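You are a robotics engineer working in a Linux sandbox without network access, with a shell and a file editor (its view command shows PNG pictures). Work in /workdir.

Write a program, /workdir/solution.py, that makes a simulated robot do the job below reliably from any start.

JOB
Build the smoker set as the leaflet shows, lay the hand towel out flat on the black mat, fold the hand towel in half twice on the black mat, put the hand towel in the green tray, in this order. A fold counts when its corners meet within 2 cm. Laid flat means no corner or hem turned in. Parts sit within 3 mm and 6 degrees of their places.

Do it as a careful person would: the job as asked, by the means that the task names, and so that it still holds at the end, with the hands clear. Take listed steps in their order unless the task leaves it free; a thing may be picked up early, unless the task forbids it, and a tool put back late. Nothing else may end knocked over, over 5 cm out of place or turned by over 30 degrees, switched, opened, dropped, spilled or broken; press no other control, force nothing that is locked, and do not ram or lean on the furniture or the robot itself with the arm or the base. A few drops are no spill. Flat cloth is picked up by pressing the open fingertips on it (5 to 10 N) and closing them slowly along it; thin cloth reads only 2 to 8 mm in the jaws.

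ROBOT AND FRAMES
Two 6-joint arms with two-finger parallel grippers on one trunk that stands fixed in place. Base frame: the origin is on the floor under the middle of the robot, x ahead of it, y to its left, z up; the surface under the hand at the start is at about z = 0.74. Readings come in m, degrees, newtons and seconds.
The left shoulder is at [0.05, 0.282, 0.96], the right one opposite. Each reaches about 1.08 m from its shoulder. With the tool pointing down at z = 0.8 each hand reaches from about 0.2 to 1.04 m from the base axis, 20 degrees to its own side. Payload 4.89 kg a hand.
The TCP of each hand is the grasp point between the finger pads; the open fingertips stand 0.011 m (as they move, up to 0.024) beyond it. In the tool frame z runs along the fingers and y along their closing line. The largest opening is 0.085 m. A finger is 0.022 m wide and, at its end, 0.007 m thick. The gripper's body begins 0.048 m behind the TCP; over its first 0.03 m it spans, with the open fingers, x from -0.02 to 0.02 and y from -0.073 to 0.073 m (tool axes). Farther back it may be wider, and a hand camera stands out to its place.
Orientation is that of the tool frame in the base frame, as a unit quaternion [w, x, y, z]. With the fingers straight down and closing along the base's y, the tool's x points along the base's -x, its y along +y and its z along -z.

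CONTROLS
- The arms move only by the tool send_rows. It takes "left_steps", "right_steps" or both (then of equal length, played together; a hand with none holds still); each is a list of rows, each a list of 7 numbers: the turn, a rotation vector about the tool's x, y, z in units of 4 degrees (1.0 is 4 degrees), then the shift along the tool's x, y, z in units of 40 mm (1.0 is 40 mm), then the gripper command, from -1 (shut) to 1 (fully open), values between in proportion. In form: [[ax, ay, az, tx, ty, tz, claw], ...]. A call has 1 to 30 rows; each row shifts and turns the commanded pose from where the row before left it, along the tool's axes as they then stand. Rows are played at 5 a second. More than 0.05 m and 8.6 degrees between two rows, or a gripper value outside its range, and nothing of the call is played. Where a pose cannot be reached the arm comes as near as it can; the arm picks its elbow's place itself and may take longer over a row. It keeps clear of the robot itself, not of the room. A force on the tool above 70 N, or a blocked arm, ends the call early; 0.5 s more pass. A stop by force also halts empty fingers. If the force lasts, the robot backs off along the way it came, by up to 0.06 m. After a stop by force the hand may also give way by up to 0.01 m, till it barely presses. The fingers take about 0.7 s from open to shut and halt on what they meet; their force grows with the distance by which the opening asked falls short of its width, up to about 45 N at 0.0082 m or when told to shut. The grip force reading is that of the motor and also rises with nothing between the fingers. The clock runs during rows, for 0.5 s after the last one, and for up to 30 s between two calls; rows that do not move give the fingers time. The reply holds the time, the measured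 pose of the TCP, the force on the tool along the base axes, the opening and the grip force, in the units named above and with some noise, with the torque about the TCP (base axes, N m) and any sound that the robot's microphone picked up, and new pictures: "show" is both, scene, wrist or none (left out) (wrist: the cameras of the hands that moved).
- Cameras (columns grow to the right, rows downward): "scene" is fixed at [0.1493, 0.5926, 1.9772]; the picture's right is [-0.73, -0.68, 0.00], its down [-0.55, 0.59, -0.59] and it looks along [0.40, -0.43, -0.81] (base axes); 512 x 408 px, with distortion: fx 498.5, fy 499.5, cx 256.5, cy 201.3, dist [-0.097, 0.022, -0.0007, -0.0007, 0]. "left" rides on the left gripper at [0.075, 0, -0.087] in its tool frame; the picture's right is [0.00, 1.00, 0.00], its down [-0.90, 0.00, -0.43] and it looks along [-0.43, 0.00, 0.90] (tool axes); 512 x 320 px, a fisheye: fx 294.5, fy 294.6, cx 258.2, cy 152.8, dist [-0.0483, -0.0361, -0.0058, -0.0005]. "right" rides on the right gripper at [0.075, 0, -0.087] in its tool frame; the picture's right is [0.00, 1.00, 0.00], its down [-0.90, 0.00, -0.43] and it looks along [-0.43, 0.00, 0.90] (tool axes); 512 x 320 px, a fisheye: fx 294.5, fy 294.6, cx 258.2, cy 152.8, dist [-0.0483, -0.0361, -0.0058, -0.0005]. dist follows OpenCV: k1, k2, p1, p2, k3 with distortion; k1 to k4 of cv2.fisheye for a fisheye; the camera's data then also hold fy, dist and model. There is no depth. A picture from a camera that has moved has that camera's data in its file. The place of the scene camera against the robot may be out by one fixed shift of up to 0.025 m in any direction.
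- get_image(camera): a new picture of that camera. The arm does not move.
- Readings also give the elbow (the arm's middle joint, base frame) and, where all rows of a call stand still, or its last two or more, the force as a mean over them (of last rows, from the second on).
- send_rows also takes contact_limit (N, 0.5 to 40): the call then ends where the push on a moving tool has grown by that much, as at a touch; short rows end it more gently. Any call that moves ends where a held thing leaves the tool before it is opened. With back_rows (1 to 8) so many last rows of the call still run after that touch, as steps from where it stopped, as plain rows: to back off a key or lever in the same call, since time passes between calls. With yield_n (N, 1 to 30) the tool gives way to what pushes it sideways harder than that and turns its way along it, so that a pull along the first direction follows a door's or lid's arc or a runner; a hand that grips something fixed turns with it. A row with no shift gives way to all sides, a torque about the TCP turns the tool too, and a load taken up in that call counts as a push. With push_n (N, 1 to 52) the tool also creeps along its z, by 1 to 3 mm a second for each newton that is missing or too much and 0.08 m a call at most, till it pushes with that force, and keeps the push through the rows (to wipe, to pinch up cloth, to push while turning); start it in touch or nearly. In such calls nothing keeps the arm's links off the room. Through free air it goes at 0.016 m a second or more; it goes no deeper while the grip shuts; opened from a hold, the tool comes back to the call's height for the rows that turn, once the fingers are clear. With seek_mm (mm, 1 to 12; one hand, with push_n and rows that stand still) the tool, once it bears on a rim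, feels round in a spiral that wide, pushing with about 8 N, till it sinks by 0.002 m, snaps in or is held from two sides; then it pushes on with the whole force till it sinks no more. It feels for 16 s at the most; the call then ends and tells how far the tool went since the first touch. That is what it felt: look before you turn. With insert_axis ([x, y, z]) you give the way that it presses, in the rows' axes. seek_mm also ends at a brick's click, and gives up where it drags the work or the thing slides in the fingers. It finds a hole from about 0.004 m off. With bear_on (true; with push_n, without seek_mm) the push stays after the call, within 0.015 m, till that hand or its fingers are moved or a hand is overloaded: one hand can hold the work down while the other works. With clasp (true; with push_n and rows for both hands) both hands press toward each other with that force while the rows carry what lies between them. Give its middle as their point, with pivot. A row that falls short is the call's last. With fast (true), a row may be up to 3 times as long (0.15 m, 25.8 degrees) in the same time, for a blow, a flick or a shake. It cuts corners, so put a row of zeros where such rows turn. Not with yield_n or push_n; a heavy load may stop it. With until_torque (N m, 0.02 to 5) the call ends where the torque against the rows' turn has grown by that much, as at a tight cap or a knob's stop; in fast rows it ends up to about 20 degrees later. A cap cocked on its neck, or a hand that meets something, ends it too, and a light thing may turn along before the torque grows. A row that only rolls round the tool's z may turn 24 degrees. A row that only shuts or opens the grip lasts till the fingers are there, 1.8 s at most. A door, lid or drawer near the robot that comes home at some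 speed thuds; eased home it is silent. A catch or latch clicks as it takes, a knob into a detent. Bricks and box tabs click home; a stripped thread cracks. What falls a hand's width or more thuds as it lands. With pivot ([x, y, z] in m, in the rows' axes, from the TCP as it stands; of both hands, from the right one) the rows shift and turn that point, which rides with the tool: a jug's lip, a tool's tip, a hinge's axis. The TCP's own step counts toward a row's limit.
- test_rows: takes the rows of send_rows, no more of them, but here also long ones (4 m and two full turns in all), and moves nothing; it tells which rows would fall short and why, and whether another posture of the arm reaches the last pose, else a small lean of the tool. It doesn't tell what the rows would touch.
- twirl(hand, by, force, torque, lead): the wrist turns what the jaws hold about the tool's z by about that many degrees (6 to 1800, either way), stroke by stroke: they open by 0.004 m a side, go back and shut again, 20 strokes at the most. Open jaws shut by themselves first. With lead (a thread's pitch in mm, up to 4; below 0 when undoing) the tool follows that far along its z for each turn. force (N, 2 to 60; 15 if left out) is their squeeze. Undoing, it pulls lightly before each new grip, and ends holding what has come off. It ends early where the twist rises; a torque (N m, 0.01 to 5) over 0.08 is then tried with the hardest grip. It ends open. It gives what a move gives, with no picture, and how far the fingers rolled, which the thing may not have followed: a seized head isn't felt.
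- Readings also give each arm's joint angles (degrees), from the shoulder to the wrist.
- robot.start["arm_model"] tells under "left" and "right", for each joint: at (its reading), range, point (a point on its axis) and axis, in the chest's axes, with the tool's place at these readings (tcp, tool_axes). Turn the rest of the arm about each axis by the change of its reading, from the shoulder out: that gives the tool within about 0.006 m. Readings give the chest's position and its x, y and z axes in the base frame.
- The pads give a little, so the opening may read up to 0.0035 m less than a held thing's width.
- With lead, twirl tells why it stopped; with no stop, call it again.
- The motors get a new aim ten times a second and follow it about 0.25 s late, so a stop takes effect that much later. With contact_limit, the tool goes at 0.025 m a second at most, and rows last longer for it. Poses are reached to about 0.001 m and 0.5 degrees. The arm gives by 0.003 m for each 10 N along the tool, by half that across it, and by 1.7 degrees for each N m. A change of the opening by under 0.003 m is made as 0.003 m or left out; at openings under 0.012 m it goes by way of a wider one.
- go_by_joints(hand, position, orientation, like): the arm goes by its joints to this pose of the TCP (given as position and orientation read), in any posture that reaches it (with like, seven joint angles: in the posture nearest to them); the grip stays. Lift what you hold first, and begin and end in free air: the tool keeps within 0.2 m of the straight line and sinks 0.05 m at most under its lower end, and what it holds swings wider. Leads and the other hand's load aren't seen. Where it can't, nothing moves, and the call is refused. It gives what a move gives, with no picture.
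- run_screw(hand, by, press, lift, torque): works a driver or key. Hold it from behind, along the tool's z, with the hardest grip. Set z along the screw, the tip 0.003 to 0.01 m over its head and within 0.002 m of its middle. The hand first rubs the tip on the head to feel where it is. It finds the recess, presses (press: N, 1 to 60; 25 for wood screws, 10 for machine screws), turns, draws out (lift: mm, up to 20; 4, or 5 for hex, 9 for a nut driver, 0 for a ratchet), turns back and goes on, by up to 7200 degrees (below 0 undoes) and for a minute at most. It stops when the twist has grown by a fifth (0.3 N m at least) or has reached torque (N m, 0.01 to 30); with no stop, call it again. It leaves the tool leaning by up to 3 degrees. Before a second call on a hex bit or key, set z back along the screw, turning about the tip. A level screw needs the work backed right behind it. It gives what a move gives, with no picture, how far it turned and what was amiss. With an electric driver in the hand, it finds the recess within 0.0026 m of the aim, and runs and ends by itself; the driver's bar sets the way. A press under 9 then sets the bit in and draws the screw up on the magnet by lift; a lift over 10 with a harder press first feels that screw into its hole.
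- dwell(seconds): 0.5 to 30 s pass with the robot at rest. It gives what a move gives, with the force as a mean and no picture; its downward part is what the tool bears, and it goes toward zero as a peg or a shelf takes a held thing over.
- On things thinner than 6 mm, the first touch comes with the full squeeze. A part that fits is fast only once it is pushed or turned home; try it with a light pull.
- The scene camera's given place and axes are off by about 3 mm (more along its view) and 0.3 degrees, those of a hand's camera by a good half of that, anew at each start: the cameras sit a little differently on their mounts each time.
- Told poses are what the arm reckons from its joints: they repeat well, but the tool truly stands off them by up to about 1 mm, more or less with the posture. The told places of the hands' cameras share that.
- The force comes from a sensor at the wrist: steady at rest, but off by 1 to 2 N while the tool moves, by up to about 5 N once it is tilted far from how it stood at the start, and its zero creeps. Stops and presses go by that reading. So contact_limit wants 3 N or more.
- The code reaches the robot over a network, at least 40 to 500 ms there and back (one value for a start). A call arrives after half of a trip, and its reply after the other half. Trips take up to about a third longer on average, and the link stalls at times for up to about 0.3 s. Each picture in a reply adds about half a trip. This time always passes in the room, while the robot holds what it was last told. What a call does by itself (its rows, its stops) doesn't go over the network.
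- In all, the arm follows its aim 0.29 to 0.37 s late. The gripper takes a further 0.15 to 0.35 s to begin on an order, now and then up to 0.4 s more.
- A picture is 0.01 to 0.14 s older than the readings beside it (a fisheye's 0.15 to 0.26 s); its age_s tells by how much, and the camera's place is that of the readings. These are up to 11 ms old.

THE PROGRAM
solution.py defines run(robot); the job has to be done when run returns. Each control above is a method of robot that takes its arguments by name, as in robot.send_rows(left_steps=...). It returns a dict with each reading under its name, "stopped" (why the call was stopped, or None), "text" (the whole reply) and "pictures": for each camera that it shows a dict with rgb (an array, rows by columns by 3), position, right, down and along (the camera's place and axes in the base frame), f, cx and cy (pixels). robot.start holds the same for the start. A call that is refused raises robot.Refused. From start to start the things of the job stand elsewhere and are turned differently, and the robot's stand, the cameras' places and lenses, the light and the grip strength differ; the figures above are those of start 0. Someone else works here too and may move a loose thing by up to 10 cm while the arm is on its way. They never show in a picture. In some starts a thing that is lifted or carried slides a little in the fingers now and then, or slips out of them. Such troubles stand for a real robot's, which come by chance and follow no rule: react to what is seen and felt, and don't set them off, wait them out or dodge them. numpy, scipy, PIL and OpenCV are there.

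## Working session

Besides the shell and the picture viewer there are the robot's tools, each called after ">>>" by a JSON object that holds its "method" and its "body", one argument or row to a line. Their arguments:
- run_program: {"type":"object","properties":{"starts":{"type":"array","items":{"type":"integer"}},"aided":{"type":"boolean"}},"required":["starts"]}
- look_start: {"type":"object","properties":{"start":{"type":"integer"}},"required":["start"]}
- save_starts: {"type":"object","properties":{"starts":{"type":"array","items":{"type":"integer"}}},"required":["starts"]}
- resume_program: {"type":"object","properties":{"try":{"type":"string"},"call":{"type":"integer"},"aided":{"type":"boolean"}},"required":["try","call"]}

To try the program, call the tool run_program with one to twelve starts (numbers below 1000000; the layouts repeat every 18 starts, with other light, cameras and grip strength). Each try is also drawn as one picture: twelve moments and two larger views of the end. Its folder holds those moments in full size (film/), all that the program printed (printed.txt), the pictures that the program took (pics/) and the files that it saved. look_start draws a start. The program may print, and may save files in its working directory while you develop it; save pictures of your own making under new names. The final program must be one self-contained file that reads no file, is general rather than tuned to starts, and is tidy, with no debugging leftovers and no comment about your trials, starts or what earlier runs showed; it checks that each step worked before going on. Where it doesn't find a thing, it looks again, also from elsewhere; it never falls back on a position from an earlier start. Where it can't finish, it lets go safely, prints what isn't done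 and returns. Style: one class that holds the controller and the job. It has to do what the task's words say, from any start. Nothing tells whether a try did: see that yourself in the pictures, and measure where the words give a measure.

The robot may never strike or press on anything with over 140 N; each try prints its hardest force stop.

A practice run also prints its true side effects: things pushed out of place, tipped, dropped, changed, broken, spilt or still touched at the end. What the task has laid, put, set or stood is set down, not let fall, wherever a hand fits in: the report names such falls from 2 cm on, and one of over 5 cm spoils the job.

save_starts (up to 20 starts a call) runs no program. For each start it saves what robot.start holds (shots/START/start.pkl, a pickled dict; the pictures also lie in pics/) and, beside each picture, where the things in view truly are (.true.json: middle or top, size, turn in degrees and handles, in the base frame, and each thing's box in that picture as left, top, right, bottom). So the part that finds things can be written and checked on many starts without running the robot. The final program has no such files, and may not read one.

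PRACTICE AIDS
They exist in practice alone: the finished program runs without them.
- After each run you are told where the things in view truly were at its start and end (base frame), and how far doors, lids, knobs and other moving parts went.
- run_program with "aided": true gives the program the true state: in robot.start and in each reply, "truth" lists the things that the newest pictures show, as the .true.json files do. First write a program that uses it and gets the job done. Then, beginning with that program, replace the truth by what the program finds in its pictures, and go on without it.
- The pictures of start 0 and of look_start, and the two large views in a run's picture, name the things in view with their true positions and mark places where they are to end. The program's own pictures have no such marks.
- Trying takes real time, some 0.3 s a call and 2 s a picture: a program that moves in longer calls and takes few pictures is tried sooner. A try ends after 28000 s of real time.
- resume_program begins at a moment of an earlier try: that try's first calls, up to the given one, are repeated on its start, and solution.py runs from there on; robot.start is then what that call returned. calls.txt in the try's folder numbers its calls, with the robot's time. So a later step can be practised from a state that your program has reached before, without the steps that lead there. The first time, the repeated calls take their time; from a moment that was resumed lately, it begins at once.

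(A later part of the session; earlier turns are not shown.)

>>> {"method": "run_program", "body": {
  "starts": [72,73,75,76,77,79,80,81,84,86,87,88],
  "aided": true
}}

```text
start 72: the program ran to its end; ended at 142 s after 51 calls; force stops 0; side effects: none; picture: runs/014_start72/film.png
truly, at the start (base frame, m): slate serving board middle [0.844, -0.32, 0.747], turned -100.0 degrees; copper coaster middle [0.674, -0.216, 0.748], turned 95.0 degrees; small whisky glass middle [0.725, -0.334, 0.78], turned -87.0 degrees; grey chilling stone middle [0.605, -0.462, 0.752], turned -10.0 degrees; oak smoker top middle [0.637, -0.341, 0.759], turned -89.0 degrees; steel chip basket middle [0.73, -0.151, 0.751], turned -5.0 degrees; walnut smoker lid middle [0.593, -0.198, 0.757], turned 5.0 degrees; red oak chip tin middle [0.673, -0.575, 0.763], turned 80.0 degrees; blue almond dish middle [0.702, -0.472, 0.754], turned -74.0 degrees; hand towel middle [0.672, 0.35, 0.757], its own corners [[0.653, 0.395, 0.743], [0.581, 0.327, 0.745], [0.612, 0.242, 0.75], [0.725, 0.366, 0.769]], 41% lying open; black mat top [0.755, 0.045, 0.742], turned -90.0 degrees; tray top [0.905, 0.388, 0.744], turned -88.0 degrees; green tray middle [0.905, 0.388, 0.75], turned -88.0 degrees
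truly, at the end (base frame, m): slate serving board middle [0.844, -0.32, 0.747], turned -100.0 degrees; copper coaster middle [0.674, -0.216, 0.748], turned 95.0 degrees; small whisky glass middle [0.725, -0.334, 0.78], turned -87.0 degrees; grey chilling stone middle [0.605, -0.462, 0.752], turned -10.0 degrees; oak smoker top middle [0.637, -0.341, 0.759], turned -89.0 degrees; steel chip basket middle [0.736, 0.004, 0.757], turned 177.0 degrees; walnut smoker lid middle [0.593, -0.198, 0.757], turned 5.0 degrees; red oak chip tin middle [0.673, -0.575, 0.763], turned 80.0 degrees; blue almond dish middle [0.702, -0.472, 0.754], turned -74.0 degrees; hand towel middle [0.672, 0.35, 0.757], its own corners [[0.653, 0.395, 0.743], [0.581, 0.327, 0.745], [0.612, 0.242, 0.75], [0.725, 0.366, 0.769]], 41% lying open; black mat top [0.755, 0.045, 0.742], turned -90.0 degrees; tray top [0.905, 0.388, 0.744], turned -88.0 degrees
truly, parts that move: pink gift box inner wall turns from 90 (shut) to 0 (open) degrees: -0 at the start, -0 to -0 on the way, -0 at the end; pink gift box wall top turns from 90 (shut) to 0 (open) degrees: -0 at the start, -0 to -0 on the way, -0 at the end; pink gift box front wall turns from 90 (shut) to 0 (open) degrees: -0 at the start, -0 to -0 on the way, -0 at the end; pink gift box left front ear turns from 90 (shut) to 0 (open) degrees: -0 at the start, -0 to -0 on the way, -0 at the end; pink gift box right front ear turns from 90 (shut) to 0 (open) degrees: -0 at the start, -0 to -0 on the way, -0 at the end

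start 73: the program ran to its end; ended at 138 s after 64 calls; force stops 0; side effects: none; picture: runs/014_start73/film.png
truly, at the start (base frame, m): slate serving board middle [0.715, -0.29, 0.747], turned -90.0 degrees; copper coaster middle [0.554, -0.232, 0.748], turned -7.0 degrees; small whisky glass middle [0.595, -0.525, 0.78], turned 121.0 degrees; grey chilling stone middle [0.455, -0.248, 0.752], turned -104.0 degrees; oak smoker top middle [0.506, -0.389, 0.759], turned 176.0 degrees; steel chip basket middle [0.62, -0.174, 0.751], turned 91.0 degrees; walnut smoker lid middle [0.468, -0.184, 0.757], turned -123.0 degrees; red oak chip tin middle [0.624, -0.397, 0.763], turned 145.0 degrees; blue almond dish middle [0.467, -0.538, 0.754], turned -152.0 degrees; hand towel middle [0.52, 0.378, 0.757], its own corners [[0.501, 0.424, 0.743], [0.434, 0.347, 0.746], [0.456, 0.289, 0.754], [0.533, 0.421, 0.775]], 35% lying open; black mat top [0.605, 0.045, 0.742], turned -90.0 degrees; tray top [0.798, 0.36, 0.744], turned -81.0 degrees; leaflet middle [0.874, -0.03, 0.873], turned -90.0 degrees
truly, at the end (base frame, m): slate serving board middle [0.715, -0.29, 0.747], turned -90.0 degrees; copper coaster middle [0.554, -0.232, 0.748], turned -7.0 degrees; small whisky glass middle [0.595, -0.525, 0.78], turned 121.0 degrees; grey chilling stone middle [0.455, -0.248, 0.752], turned -104.0 degrees; oak smoker top middle [0.506, -0.389, 0.759], turned 176.0 degrees; steel chip basket middle [0.603, -0.317, 0.755], turned -94.0 degrees; walnut smoker lid middle [0.468, -0.184, 0.757], turned -123.0 degrees; red oak chip tin middle [0.624, -0.397, 0.763], turned 145.0 degrees; blue almond dish middle [0.467, -0.538, 0.754], turned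 -152.0 degrees; hand towel middle [0.52, 0.378, 0.757], its own corners [[0.501, 0.424, 0.743], [0.434, 0.347, 0.746], [0.456, 0.289, 0.754], [0.533, 0.421, 0.775]], 35% lying open; black mat top [0.605, 0.045, 0.742], turned -90.0 degrees; tray top [0.798, 0.36, 0.744], turned -81.0 degrees; green tray middle [0.798, 0.36, 0.75], turned -81.0 degrees
truly, parts that move: pink gift box inner wall turns from 90 (shut) to 0 (open) degrees: -0 at the start, -0 to -0 on the way, -0 at the end; pink gift box wall top turns from 90 (shut) to 0 (open) degrees: -0 at the start, -0 to -0 on the way, -0 at the end; pink gift box right front ear turns from 90 (shut) to 0 (open) degrees: -0 at the start, -0 to -0 on the way, -0 at the end; pink gift box front wall turns from 90 (shut) to 0 (open) degrees: -0 at the start, -0 to -0 on the way, -0 at the end; pink gift box left front ear turns from 90 (shut) to 0 (open) degrees: -0 at the start, -0 to -0 on the way, -0 at the end

start 75: the program ran to its end; ended at 1086 s after 464 calls; force stops 0; side effects: none; picture: runs/014_start75/film.png
truly, at the start (base frame, m): slate serving board middle [0.715, -0.24, 0.747], turned -90.0 degrees; copper coaster middle [0.625, -0.453, 0.748], turned 21.0 degrees; small whisky glass middle [0.588, -0.261, 0.78], turned 154.0 degrees; grey chilling stone middle [0.431, -0.188, 0.752], turned -177.0 degrees; oak smoker top middle [0.475, -0.27, 0.759], turned -100.0 degrees; steel chip basket middle [0.589, -0.18, 0.751], turned -142.0 degrees; walnut smoker lid middle [0.52, -0.502, 0.757], turned -2.0 degrees; red oak chip tin middle [0.52, -0.148, 0.763], turned 77.0 degrees; blue almond dish middle [0.524, -0.373, 0.754], turned 20.0 degrees; hand towel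 middle [0.547, 0.412, 0.757], its own corners [[0.526, 0.46, 0.743], [0.464, 0.377, 0.745], [0.496, 0.312, 0.746], [0.558, 0.456, 0.775]], 36% lying open; black mat top [0.605, 0.095, 0.742], turned -90.0 degrees; tray top [0.767, 0.407, 0.744], turned -86.0 degrees; leaflet middle [0.874, 0.02, 0.873], turned -90.0 degrees; green tray middle [0.767, 0.407, 0.75], turned -86.0 degrees
truly, at the end (base frame, m): slate serving board middle [0.715, -0.24, 0.747], turned -90.0 degrees; copper coaster middle [0.716, -0.239, 0.756], turned 41.0 degrees; small whisky glass middle [0.715, -0.238, 0.792], turned 154.0 degrees; grey chilling stone middle [0.715, -0.239, 0.776], turned 90.0 degrees; oak smoker top middle [0.715, -0.239, 0.843], turned -100.0 degrees; steel chip basket middle [0.715, -0.239, 0.861], turned -1.0 degrees; walnut smoker lid middle [0.714, -0.239, 0.879], turned 28.0 degrees; red oak chip tin middle [0.714, -0.32, 0.771], turned 90.0 degrees; blue almond dish middle [0.716, -0.158, 0.762], turned 180.0 degrees; hand towel middle [0.547, 0.412, 0.757], its own corners [[0.526, 0.46, 0.743], [0.464, 0.377, 0.745], [0.496, 0.312, 0.746], [0.558, 0.456, 0.775]], 36% lying open; black mat top [0.605, 0.095, 0.742], turned -90.0 degrees; tray top [0.767, 0.407, 0.744], turned -86.0 degrees; leaflet middle [0.874, 0.02, 0.873], turned -90.0 degrees; green tray middle [0.767, 0.407, 0.75], turned -86.0 degrees; leaflet middle [1.069, 0.07, 0.873], turned 90.0 degrees
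truly, parts that move: pink gift box inner wall turns from 90 (shut) to 0 (open) degrees: -0 at the start, -0 to -0 on the way, -0 at the end; pink gift box wall top turns from 90 (shut) to 0 (open) degrees: -0 at the start, -0 to -0 on the way, -0 at the end; pink gift box right front ear turns from 90 (shut) to 0 (open) degrees: -0 at the start, -0 to -0 on the way, -0 at the end; pink gift box front wall turns from 90 (shut) to 0 (open) degrees: -0 at the start, -0 to -0 on the way, -0 at the end; pink gift box left front ear turns from 90 (shut) to 0 (open) degrees: -0 at the start, -0 to -0 on the way, -0 at the end

start 76: the program ran to its end; ended at 1100 s after 486 calls; force stops 0; side effects: none; picture: runs/014_start76/film.png
truly, at the start (base frame, m): slate serving board middle [0.785, -0.069, 0.749], turned -90.0 degrees; copper coaster middle [0.617, -0.142, 0.748], turned 33.0 degrees; small whisky glass middle [0.593, -0.475, 0.78], turned -13.0 degrees; grey chilling stone middle [0.691, -0.111, 0.752], turned 100.0 degrees; oak smoker top middle [0.589, -0.272, 0.759], turned 49.0 degrees; steel chip basket middle [0.538, -0.082, 0.751], turned -166.0 degrees; walnut smoker lid middle [0.81, -0.243, 0.757], turned -149.0 degrees; red oak chip tin middle [0.695, -0.406, 0.763], turned -150.0 degrees; blue almond dish middle [0.896, -0.296, 0.754], turned 30.0 degrees; hand towel middle [0.614, 0.477, 0.757], its own corners [[0.578, 0.515, 0.743], [0.543, 0.418, 0.746], [0.585, 0.372, 0.759], [0.614, 0.525, 0.771]], 36% lying open; black mat top [0.705, 0.145, 0.742], turned -90.0 degrees; tray top [0.864, 0.478, 0.744], turned -81.0 degrees; green tray middle [0.864, 0.478, 0.75], turned -81.0 degrees; leaflet middle [0.974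, 0.07, 0.873], turned -90.0 degrees
truly, at the end (base frame, m): slate serving board middle [0.787, -0.156, 0.747], turned -90.0 degrees; copper coaster middle [0.617, -0.142, 0.748], turned 33.0 degrees; small whisky glass middle [0.667, -0.217, 0.768], turned 172.0 degrees; grey chilling stone middle [0.691, -0.111, 0.752], turned 100.0 degrees; oak smoker top middle [0.589, -0.272, 0.759], turned 49.0 degrees; steel chip basket middle [0.685, 0.11, 0.753], turned -1.0 degrees; walnut smoker lid middle [0.806, -0.356, 0.757], turned 150.0 degrees; red oak chip tin middle [0.695, -0.406, 0.763], turned -150.0 degrees; blue almond dish middle [0.896, -0.296, 0.754], turned 30.0 degrees; hand towel middle [0.614, 0.477, 0.757], its own corners [[0.578, 0.515, 0.743], [0.543, 0.418, 0.746], [0.585, 0.372, 0.759], [0.614, 0.525, 0.771]], 36% lying open; black mat top [0.705, 0.145, 0.742], turned -90.0 degrees; tray top [0.864, 0.478, 0.744], turned -81.0 degrees; pink gift box inner wall middle [0.69, -0.671, 0.741], turned to -0.0 degrees (shut 90.0, open 0.0); pink gift box right front ear middle [0.587, -0.731, 0.741], turned to -0.0 degrees (shut 90.0, open 0.0)
truly, parts that move: pink gift box inner wall turns from 90 (shut) to 0 (open) degrees: -0 at the start, -0 to -0 on the way, -0 at the end; pink gift box wall top turns from 90 (shut) to 0 (open) degrees: -0 at the start, -0 to -0 on the way, -0 at the end; pink gift box left front ear turns from 90 (shut) to 0 (open) degrees: -0 at the start, -0 to -0 on the way, -0 at the end; pink gift box right front ear turns from 90 (shut) to 0 (open) degrees: -0 at the start, -0 to -0 on the way, -0 at the end; pink gift box front wall turns from 90 (shut) to 0 (open) degrees: -0 at the start, -0 to -0 on the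 way, -0 at the end

start 77: the program ran to its end; ended at 837 s after 349 calls; force stops 0; side effects: none; picture: runs/014_start77/film.png
truly, at the start (base frame, m): slate serving board middle [0.878, -0.271, 0.747], turned 176.0 degrees; copper coaster middle [0.653, -0.49, 0.748], turned -102.0 degrees; small whisky glass middle [0.667, -0.308, 0.78], turned -58.0 degrees; grey chilling stone middle [0.668, -0.154, 0.752], turned 57.0 degrees; oak smoker top middle [0.524, -0.256, 0.759], turned -106.0 degrees; steel chip basket middle [0.521, -0.162, 0.751], turned -16.0 degrees; walnut smoker lid middle [0.696, -0.221, 0.757], turned -175.0 degrees; red oak chip tin middle [0.562, -0.353, 0.763], turned 97.0 degrees; blue almond dish middle [0.535, -0.502, 0.754], turned -54.0 degrees; hand towel middle [0.575, 0.369, 0.759], its own corners [[0.541, 0.411, 0.743], [0.504, 0.304, 0.745], [0.534, 0.269, 0.767], [0.71, 0.448, 0.743]], 41% lying open; black mat top [0.655, 0.095, 0.742], turned -90.0 degrees; tray top [0.857, 0.421, 0.744], turned -79.0 degrees; leaflet middle [0.921, 0.023, 0.873], turned -90.0 degrees
truly, at the end (base frame, m): slate serving board middle [0.878, -0.271, 0.747], turned 176.0 degrees; copper coaster middle [0.878, -0.271, 0.756], turned -56.0 degrees; small whisky glass middle [0.877, -0.271, 0.792], turned 140.0 degrees; grey chilling stone middle [0.877, -0.27, 0.776], turned 176.0 degrees; oak smoker top middle [0.598, -0.263, 0.759], turned 151.0 degrees; steel chip basket middle [0.635, 0.043, 0.758], turned 176.0 degrees; walnut smoker lid middle [0.696, -0.221, 0.757], turned -175.0 degrees; red oak chip tin middle [0.562, -0.353, 0.763], turned 97.0 degrees; blue almond dish middle [0.535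, -0.502, 0.754], turned -54.0 degrees; hand towel middle [0.575, 0.369, 0.759], its own corners [[0.541, 0.411, 0.743], [0.504, 0.304, 0.745], [0.534, 0.269, 0.767], [0.71, 0.448, 0.743]], 41% lying open; black mat top [0.655, 0.095, 0.742], turned -90.0 degrees; tray top [0.857, 0.421, 0.744], turned -79.0 degrees; leaflet middle [0.921, 0.023, 0.873], turned -90.0 degrees
truly, parts that move: pink gift box inner wall turns from 90 (shut) to 0 (open) degrees: -0 at the start, -0 to -0 on the way, -0 at the end; pink gift box wall top turns from 90 (shut) to 0 (open) degrees: -0 at the start, -0 to -0 on the way, -0 at the end; pink gift box right front ear turns from 90 (shut) to 0 (open) degrees: -0 at the start, -0 to -0 on the way, -0 at the end; pink gift box front wall turns from 90 (shut) to 0 (open) degrees: -0 at the start, -0 to -0 on the way, -0 at the end; pink gift box left front ear turns from 90 (shut) to 0 (open) degrees: -0 at the start, -0 to -0 on the way, -0 at the end
)
    ~~~~~~~~~~~~~~~^^^^^^
  File "/workdir/main.py", line 1117, in place_part
    raise RuntimeError(f"the {name} could not be set in its place")
RuntimeError: the top could not be set in its place

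start 79: the program ran to its end; ended at 1062 s after 398 calls; force stops 0; side effects: none; picture: runs/014_start79/film.png
truly, at the start (base frame, m): slate serving board middle [0.712, -0.285, 0.747], turned -90.0 degrees; copper coaster middle [0.479, -0.243, 0.748], turned 157.0 degrees; small whisky glass middle [0.579, -0.366, 0.78], turned 156.0 degrees; grey chilling stone middle [0.434, -0.368, 0.752], turned 95.0 degrees; oak smoker top middle [0.566, -0.494, 0.759], turned 24.0 degrees; steel chip basket middle [0.624, -0.19, 0.751], turned 3.0 degrees; walnut smoker lid middle [0.527, -0.165, 0.757], turned 2.0 degrees; red oak chip tin middle [0.501, -0.321, 0.763], turned 0.0 degrees; blue almond dish middle [0.814, -0.392, 0.754], turned -18.0 degrees; hand towel middle [0.516, 0.329, 0.76], its own corners [[0.492, 0.374, 0.743], [0.446, 0.267, 0.746], [0.474, 0.233, 0.772], [0.505, 0.372, 0.772]], 30% lying open; black mat top [0.605, 0.045, 0.742], turned -90.0 degrees; tray top [0.752, 0.368, 0.744], turned -90.0 degrees; green tray middle [0.752, 0.368, 0.75], turned -90.0 degrees; leaflet middle [0.844, -0.76, 0.873], turned -90.0 degrees
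truly, at the end (base frame, m): slate serving board middle [0.712, -0.285, 0.747], turned -90.0 degrees; copper coaster middle [0.711, -0.284, 0.756], turned -172.0 degrees; small whisky glass middle [0.712, -0.285, 0.792], turned -20.0 degrees; grey chilling stone middle [0.712, -0.285, 0.776], turned 92.0 degrees; oak smoker top middle [0.712, -0.285, 0.843], turned 45.0 degrees; steel chip basket middle [0.712, -0.285, 0.861], turned 78.0 degrees; walnut smoker lid middle [0.711, -0.285, 0.879], turned -179.0 degrees; red oak chip tin middle [0.71, -0.366, 0.771], turned -88.0 degrees; blue almond dish middle [0.711, -0.203, 0.762], turned -89.0 degrees; hand towel middle [0.516, 0.329, 0.76], its own corners [[0.492, 0.374, 0.743], [0.446, 0.267, 0.746], [0.474, 0.233, 0.772], [0.505, 0.372, 0.772]], 30% lying open; black mat top [0.605, 0.045, 0.742], turned -90.0 degrees; tray top [0.752, 0.368, 0.744], turned -90.0 degrees; leaflet middle [0.874, -0.03, 0.873], turned -90.0 degrees; green tray middle [0.752, 0.368, 0.75], turned -90.0 degrees; leaflet middle [1.069, 0.02, 0.873], turned 90.0 degrees
truly, parts that move: pink gift box inner wall turns from 90 (shut) to 0 (open) degrees: -0 at the start, -0 to -0 on the way, -0 at the end; pink gift box wall top turns from 90 (shut) to 0 (open) degrees: -0 at the start, -0 to -0 on the way, -0 at the end; pink gift box front wall turns from 90 (shut) to 0 (open) degrees: -0 at the start, -0 to -0 on the way, -0 at the end; pink gift box right front ear turns from 90 (shut) to 0 (open) degrees: -0 at the start, -0 to -0 on the way, -0 at the end

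start 80: the program ran to its end; ended at 966 s after 406 calls; force stops 0; side effects: none; picture: runs/014_start80/film.png
truly, at the start (base frame, m): slate serving board middle [0.704, -0.176, 0.749], turned 96.0 degrees; copper coaster middle [0.573, -0.208, 0.748], turned 89.0 degrees; small whisky glass middle [0.478, -0.148, 0.78], turned 54.0 degrees; grey chilling stone middle [0.637, -0.403, 0.752], turned 1.0 degrees; oak smoker top middle [0.474, -0.269, 0.759], turned -80.0 degrees; steel chip basket middle [0.598, -0.322, 0.751], turned 105.0 degrees; walnut smoker lid middle [0.74, -0.378, 0.757], turned -24.0 degrees; red oak chip tin middle [0.561, -0.407, 0.763], turned -37.0 degrees; blue almond dish middle [0.446, -0.413, 0.754], turned 43.0 degrees; hand towel middle [0.529, 0.44, 0.758], its own corners [[0.492, 0.495, 0.743], [0.465, 0.381, 0.746], [0.482, 0.342, 0.749], [0.544, 0.464, 0.762]], 38% lying open; black mat top [0.605, 0.095, 0.742], turned -90.0 degrees; tray top [0.786, 0.426, 0.744], turned -89.0 degrees; leaflet middle [0.874, 0.02, 0.873], turned -90.0 degrees; green tray middle [0.786, 0.426, 0.75], turned -89.0 degrees
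truly, at the end (base frame, m): slate serving board middle [0.708, -0.211, 0.747], turned 96.0 degrees; copper coaster middle [0.708, -0.211, 0.756], turned 139.0 degrees; small whisky glass middle [0.708, -0.211, 0.792], turned 41.0 degrees; grey chilling stone middle [0.708, -0.211, 0.776], turned 8.0 degrees; oak smoker top middle [0.707, -0.211, 0.843], turned -73.0 degrees; steel chip basket middle [0.708, -0.212, 0.861], turned 161.0 degrees; walnut smoker lid middle [0.707, -0.212, 0.879], turned 43.0 degrees; red oak chip tin middle [0.716, -0.292, 0.771], turned -86.0 degrees; blue almond dish middle [0.7, -0.132, 0.762], turned -11.0 degrees; hand towel middle [0.529, 0.44, 0.758], its own corners [[0.492, 0.495, 0.743], [0.465, 0.381, 0.746], [0.482, 0.342, 0.749], [0.544, 0.464, 0.762]], 38% lying open; black mat top [0.605, 0.095, 0.742], turned -90.0 degrees; tray top [0.786, 0.426, 0.744], turned -89.0 degrees; leaflet middle [0.874, 0.02, 0.873], turned -90.0 degrees; green tray middle [0.786, 0.426, 0.75], turned -89.0 degrees; leaflet middle [1.069, 0.07, 0.873], turned 90.0 degrees
truly, parts that move: pink gift box inner wall turns from 90 (shut) to 0 (open) degrees: -0 at the start, -0 to -0 on the way, -0 at the end; pink gift box wall top turns from 90 (shut) to 0 (open) degrees: -0 at the start, -0 to -0 on the way, -0 at the end; pink gift box right front ear turns from 90 (shut) to 0 (open) degrees: -0 at the start, -0 to -0 on the way, -0 at the end; pink gift box left front ear turns from 90 (shut) to 0 (open) degrees: -0 at the start, -0 to -0 on the way, -0 at the end; pink gift box front wall turns from 90 (shut) to 0 (open) degrees: -0 at the start, -0 to -0 on the way, -0 at the end

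start 81: the program ran to its end; ended at 135 s after 63 calls; force stops 0; side effects: none; picture: runs/014_start81/film.png
truly, at the start (base frame, m): slate serving board middle [0.815, -0.29, 0.747], turned -90.0 degrees; copper coaster middle [0.708, -0.284, 0.748], turned -101.0 degrees; small whisky glass middle [0.7, -0.373, 0.78], turned -81.0 degrees; grey chilling stone middle [0.612, -0.19, 0.752], turned -55.0 degrees; oak smoker top middle [0.595, -0.332, 0.759], turned -104.0 degrees; steel chip basket middle [0.696, -0.216, 0.751], turned -91.0 degrees; walnut smoker lid middle [0.615, -0.249, 0.757], turned -177.0 degrees; red oak chip tin middle [0.643, -0.475, 0.763], turned 125.0 degrees; blue almond dish middle [0.744, -0.532, 0.754], turned 78.0 degrees; hand towel middle [0.625, 0.39, 0.758], its own corners [[0.586, 0.431, 0.743], [0.553, 0.33, 0.746], [0.598, 0.286, 0.763], [0.625, 0.436, 0.767]], 36% lying open; black mat top [0.705, 0.045, 0.742], turned -90.0 degrees; tray top [0.906, 0.345, 0.744], turned -109.0 degrees
truly, at the end (base frame, m): slate serving board middle [0.815, -0.29, 0.747], turned -90.0 degrees; copper coaster middle [0.708, -0.284, 0.748], turned -101.0 degrees; small whisky glass middle [0.7, -0.373, 0.78], turned -81.0 degrees; grey chilling stone middle [0.612, -0.19, 0.752], turned -55.0 degrees; oak smoker top middle [0.595, -0.332, 0.759], turned -104.0 degrees; steel chip basket middle [0.703, -0.176, 0.755], turned 54.0 degrees; walnut smoker lid middle [0.615, -0.249, 0.757], turned -177.0 degrees; red oak chip tin middle [0.643, -0.475, 0.763], turned 125.0 degrees; blue almond dish middle [0.744, -0.532, 0.754], turned 78.0 degrees; hand towel middle [0.625, 0.39, 0.758], its own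 corners [[0.586, 0.431, 0.743], [0.553, 0.33, 0.746], [0.598, 0.286, 0.763], [0.625, 0.436, 0.767]], 36% lying open; black mat top [0.705, 0.045, 0.742], turned -90.0 degrees; tray top [0.906, 0.345, 0.744], turned -109.0 degrees
truly, parts that move: pink gift box inner wall turns from 90 (shut) to 0 (open) degrees: -0 at the start, -0 to -0 on the way, -0 at the end; pink gift box wall top turns from 90 (shut) to 0 (open) degrees: -0 at the start, -0 to -0 on the way, -0 at the end; pink gift box left front ear turns from 90 (shut) to 0 (open) degrees: -0 at the start, -0 to -0 on the way, -0 at the end; pink gift box front wall turns from 90 (shut) to 0 (open) degrees: -0 at the start, -0 to -0 on the way, -0 at the end

start 84: the program ran to its end; ended at 121 s after 51 calls; force stops 0; side effects: none; picture: runs/014_start84/film.png
truly, at the start (base frame, m): slate serving board middle [0.884, -0.352, 0.747], turned -159.0 degrees; copper coaster middle [0.628, -0.497, 0.748], turned -176.0 degrees; small whisky glass middle [0.69, -0.285, 0.78], turned -88.0 degrees; grey chilling stone middle [0.664, -0.197, 0.752], turned -123.0 degrees; oak smoker top middle [0.552, -0.388, 0.759], turned 113.0 degrees; steel chip basket middle [0.576, -0.203, 0.751], turned 143.0 degrees; walnut smoker lid middle [0.565, -0.289, 0.757], turned -20.0 degrees; red oak chip tin middle [0.504, -0.503, 0.763], turned 85.0 degrees; blue almond dish middle [0.753, -0.5, 0.754], turned -118.0 degrees; hand towel middle [0.592, 0.36, 0.757], its own corners [[0.569, 0.405, 0.743], [0.505, 0.326, 0.746], [0.531, 0.271, 0.76], [0.604, 0.407, 0.764]], 36% lying open; black mat top [0.655, 0.045, 0.742], turned -90.0 degrees; tray top [0.841, 0.362, 0.744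], turned -107.0 degrees; green tray middle [0.841, 0.362, 0.75], turned -107.0 degrees
truly, at the end (base frame, m): slate serving board middle [0.884, -0.352, 0.747], turned -159.0 degrees; copper coaster middle [0.628, -0.497, 0.748], turned -176.0 degrees; small whisky glass middle [0.69, -0.285, 0.78], turned -88.0 degrees; grey chilling stone middle [0.664, -0.197, 0.752], turned -123.0 degrees; oak smoker top middle [0.552, -0.388, 0.759], turned 113.0 degrees; steel chip basket middle [0.629, -0.024, 0.753], turned -92.0 degrees; walnut smoker lid middle [0.565, -0.289, 0.757], turned -20.0 degrees; red oak chip tin middle [0.504, -0.503, 0.763], turned 85.0 degrees; blue almond dish middle [0.753, -0.5, 0.754], turned -118.0 degrees; hand towel middle [0.592, 0.36, 0.757], its own corners [[0.569, 0.405, 0.743], [0.505, 0.326, 0.746], [0.531, 0.271, 0.76], [0.604, 0.407, 0.764]], 36% lying open; black mat top [0.655, 0.045, 0.742], turned -90.0 degrees; tray top [0.841, 0.362, 0.744], turned -107.0 degrees
truly, parts that move: pink gift box inner wall turns from 90 (shut) to 0 (open) degrees: -0 at the start, -0 to -0 on the way, -0 at the end; pink gift box wall top turns from 90 (shut) to 0 (open) degrees: -0 at the start, -0 to -0 on the way, -0 at the end; pink gift box left front ear turns from 90 (shut) to 0 (open) degrees: -0 at the start, -0 to -0 on the way, -0 at the end; pink gift box front wall turns from 90 (shut) to 0 (open) degrees: -0 at the start, -0 to -0 on the way, -0 at the end

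start 86: the program ran to its end; ended at 169 s after 77 calls; force stops 0; side effects: none; picture: runs/014_start86/film.png
truly, at the start (base frame, m): slate serving board middle [0.881, -0.382, 0.747], turned -90.0 degrees; copper coaster middle [0.778, -0.332, 0.748], turned 63.0 degrees; small whisky glass middle [0.7, -0.552, 0.78], turned 53.0 degrees; grey chilling stone middle [0.799, -0.247, 0.753], turned -73.0 degrees; oak smoker top middle [0.736, -0.438, 0.759], turned 116.0 degrees; steel chip basket middle [0.977, -0.433, 0.751], turned 72.0 degrees; walnut smoker lid middle [0.803, -0.567, 0.757], turned -22.0 degrees; red oak chip tin middle [0.638, -0.364, 0.763], turned -102.0 degrees; blue almond dish middle [0.679, -0.278, 0.754], turned -69.0 degrees; hand towel middle [0.72, 0.244, 0.758], its own corners [[0.715, 0.298, 0.743], [0.631, 0.235, 0.745], [0.635, 0.164, 0.753], [0.748, 0.276, 0.783]], 37% lying open; black mat top [0.805, -0.055, 0.742], turned -90.0 degrees; tray top [0.976, 0.28, 0.744], turned -83.0 degrees
truly, at the end (base frame, m): slate serving board middle [0.881, -0.382, 0.747], turned -90.0 degrees; copper coaster middle [0.778, -0.332, 0.748], turned 63.0 degrees; small whisky glass middle [0.7, -0.552, 0.78], turned 53.0 degrees; grey chilling stone middle [0.799, -0.247, 0.753], turned -73.0 degrees; oak smoker top middle [0.736, -0.438, 0.759], turned 116.0 degrees; steel chip basket middle [0.902, -0.568, 0.755], turned 4.0 degrees; walnut smoker lid middle [0.803, -0.567, 0.757], turned -22.0 degrees; red oak chip tin middle [0.638, -0.364, 0.763], turned -102.0 degrees; blue almond dish middle [0.679, -0.278, 0.754], turned -69.0 degrees; hand towel middle [0.72, 0.244, 0.758], its own corners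 [[0.715, 0.298, 0.743], [0.631, 0.235, 0.745], [0.635, 0.164, 0.753], [0.748, 0.276, 0.783]], 37% lying open; black mat top [0.805, -0.055, 0.742], turned -90.0 degrees; tray top [0.976, 0.28, 0.744], turned -83.0 degrees
truly, parts that move: pink gift box inner wall turns from 90 (shut) to 0 (open) degrees: -0 at the start, -0 to -0 on the way, -0 at the end; pink gift box wall top turns from 90 (shut) to 0 (open) degrees: -0 at the start, -0 to -0 on the way, -0 at the end

start 87: the program ran to its end; ended at 1332 s after 552 calls; force stops 0; side effects: none; picture: runs/014_start87/film.png
truly, at the start (base frame, m): slate serving board middle [0.795, -0.292, 0.747], turned -92.0 degrees; copper coaster middle [0.658, -0.265, 0.748], turned -91.0 degrees; small whisky glass middle [0.697, -0.359, 0.78], turned -95.0 degrees; grey chilling stone middle [0.542, -0.167, 0.752], turned 12.0 degrees; oak smoker top middle [0.597, -0.361, 0.759], turned 136.0 degrees; steel chip basket middle [0.647, -0.187, 0.751], turned -152.0 degrees; walnut smoker lid middle [0.563, -0.242, 0.757], turned 51.0 degrees; red oak chip tin middle [0.573, -0.472, 0.763], turned 51.0 degrees; blue almond dish middle [0.713, -0.497, 0.754], turned 43.0 degrees; hand towel middle [0.624, 0.294, 0.757], its own corners [[0.605, 0.339, 0.743], [0.533, 0.271, 0.745], [0.564, 0.188, 0.751], [0.682, 0.302, 0.77]], 40% lying open; black mat top [0.705, 0.045, 0.742], turned -90.0 degrees; tray top [0.904, 0.358, 0.744], turned -96.0 degrees
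truly, at the end (base frame, m): slate serving board middle [0.795, -0.292, 0.747], turned -92.0 degrees; copper coaster middle [0.658, -0.265, 0.748], turned -91.0 degrees; small whisky glass middle [0.825, -0.481, 0.768], turned -18.0 degrees; grey chilling stone middle [0.542, -0.167, 0.752], turned 12.0 degrees; oak smoker top middle [0.597, -0.361, 0.759], turned 136.0 degrees; steel chip basket middle [0.674, -0.022, 0.753], turned -62.0 degrees; walnut smoker lid middle [0.563, -0.242, 0.757], turned 51.0 degrees; red oak chip tin middle [0.573, -0.472, 0.763], turned 51.0 degrees; blue almond dish middle [0.713, -0.497, 0.754], turned 43.0 degrees; hand towel middle [0.624, 0.294, 0.757], its own corners [[0.605, 0.339, 0.743], [0.533, 0.271, 0.745], [0.564, 0.188, 0.751], [0.682, 0.302, 0.77]], 40% lying open; black mat top [0.705, 0.045, 0.742], turned -90.0 degrees; tray top [0.904, 0.358, 0.744], turned -96.0 degrees
truly, parts that move: pink gift box inner wall turns from 90 (shut) to 0 (open) degrees: -0 at the start, -0 to -0 on the way, -0 at the end; pink gift box wall top turns from 90 (shut) to 0 (open) degrees: -0 at the start, -0 to -0 on the way, -0 at the end; pink gift box left front ear turns from 90 (shut) to 0 (open) degrees: -0 at the start, -0 to -0 on the way, -0 at the end; pink gift box front wall turns from 90 (shut) to 0 (open) degrees: -0 at the start, -0 to -0 on the way, -0 at the end; pink gift box right front ear turns from 90 (shut) to 0 (open) degrees: -0 at the start, -0 to -0 on the way, -0 at the end

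start 88: the program ran to its end; ended at 367 s after 141 calls; force stops 0; side effects: none; picture: runs/014_start88/film.png
truly, at the start (base frame, m): slate serving board middle [0.77, 0.005, 0.747], turned 57.0 degrees; copper coaster middle [0.533, 0.16, 0.748], turned -117.0 degrees; small whisky glass middle [0.58, 0.053, 0.78], turned -103.0 degrees; grey chilling stone middle [0.444, 0.217, 0.752], turned 55.0 degrees; oak smoker top middle [0.471, 0.025, 0.759], turned -79.0 degrees; steel chip basket middle [0.589, 0.239, 0.751], turned -37.0 degrees; walnut smoker lid middle [0.425, 0.141, 0.757], turned -121.0 degrees; red oak chip tin middle [0.526, -0.136, 0.763], turned -174.0 degrees; blue almond dish middle [0.602, -0.045, 0.754], turned 64.0 degrees; hand towel middle [0.523, 0.826, 0.757], its own corners [[0.487, 0.865, 0.743], [0.453, 0.765, 0.745], [0.491, 0.723, 0.763], [0.521, 0.874, 0.767]], 35% lying open; black mat top [0.605, 0.445, 0.742], turned -90.0 degrees; tray top [0.787, 0.773, 0.744], turned -105.0 degrees
truly, at the end (base frame, m): slate serving board middle [0.77, 0.005, 0.747], turned 57.0 degrees; copper coaster middle [0.533, 0.16, 0.748], turned -117.0 degrees; small whisky glass middle [0.584, 0.406, 0.782], turned 85.0 degrees; grey chilling stone middle [0.444, 0.217, 0.752], turned 55.0 degrees; oak smoker top middle [0.471, 0.025, 0.759], turned -79.0 degrees; steel chip basket middle [0.668, 0.121, 0.751], turned -82.0 degrees; walnut smoker lid middle [0.425, 0.141, 0.757], turned -121.0 degrees; red oak chip tin middle [0.526, -0.136, 0.763], turned -174.0 degrees; blue almond dish middle [0.602, -0.045, 0.754], turned 64.0 degrees; hand towel middle [0.523, 0.826, 0.757], its own corners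 [[0.487, 0.865, 0.743], [0.453, 0.765, 0.745], [0.491, 0.723, 0.763], [0.521, 0.874, 0.767]], 35% lying open; black mat top [0.605, 0.445, 0.742], turned -90.0 degrees; tray top [0.787, 0.773, 0.744], turned -105.0 degrees; pink gift box right front ear middle [0.487, -0.431, 0.741], turned to -0.0 degrees (shut 90.0, open 0.0); pink gift box front wall middle [0.59, -0.43, 0.741], turned to -0.0 degrees (shut 90.0, open 0.0); pink gift box wall top middle [0.59, -0.4, 0.741], turned to -0.0 degrees (shut 90.0, open 0.0); pink gift box inner wall middle [0.59, -0.371, 0.741], turned to -0.0 degrees (shut 90.0, open 0.0)
truly, parts that move: pink gift box inner wall turns from 90 (shut) to 0 (open) degrees: -0 at the start, -0 to -0 on the way, -0 at the end; pink gift box wall top turns from 90 (shut) to 0 (open) degrees: -0 at the start, -0 to -0 on the way, -0 at the end; pink gift box left front ear turns from 90 (shut) to 0 (open) degrees: -0 at the start, -0 to -0 on the way, -0 at the end; pink gift box front wall turns from 90 (shut) to 0 (open) degrees: -0 at the start, -0 to -0 on the way, -0 at the end; pink gift box right front ear turns from 90 (shut) to 0 (open) degrees: -0 at the start, -0 to -0 on the way, -0 at the end
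```

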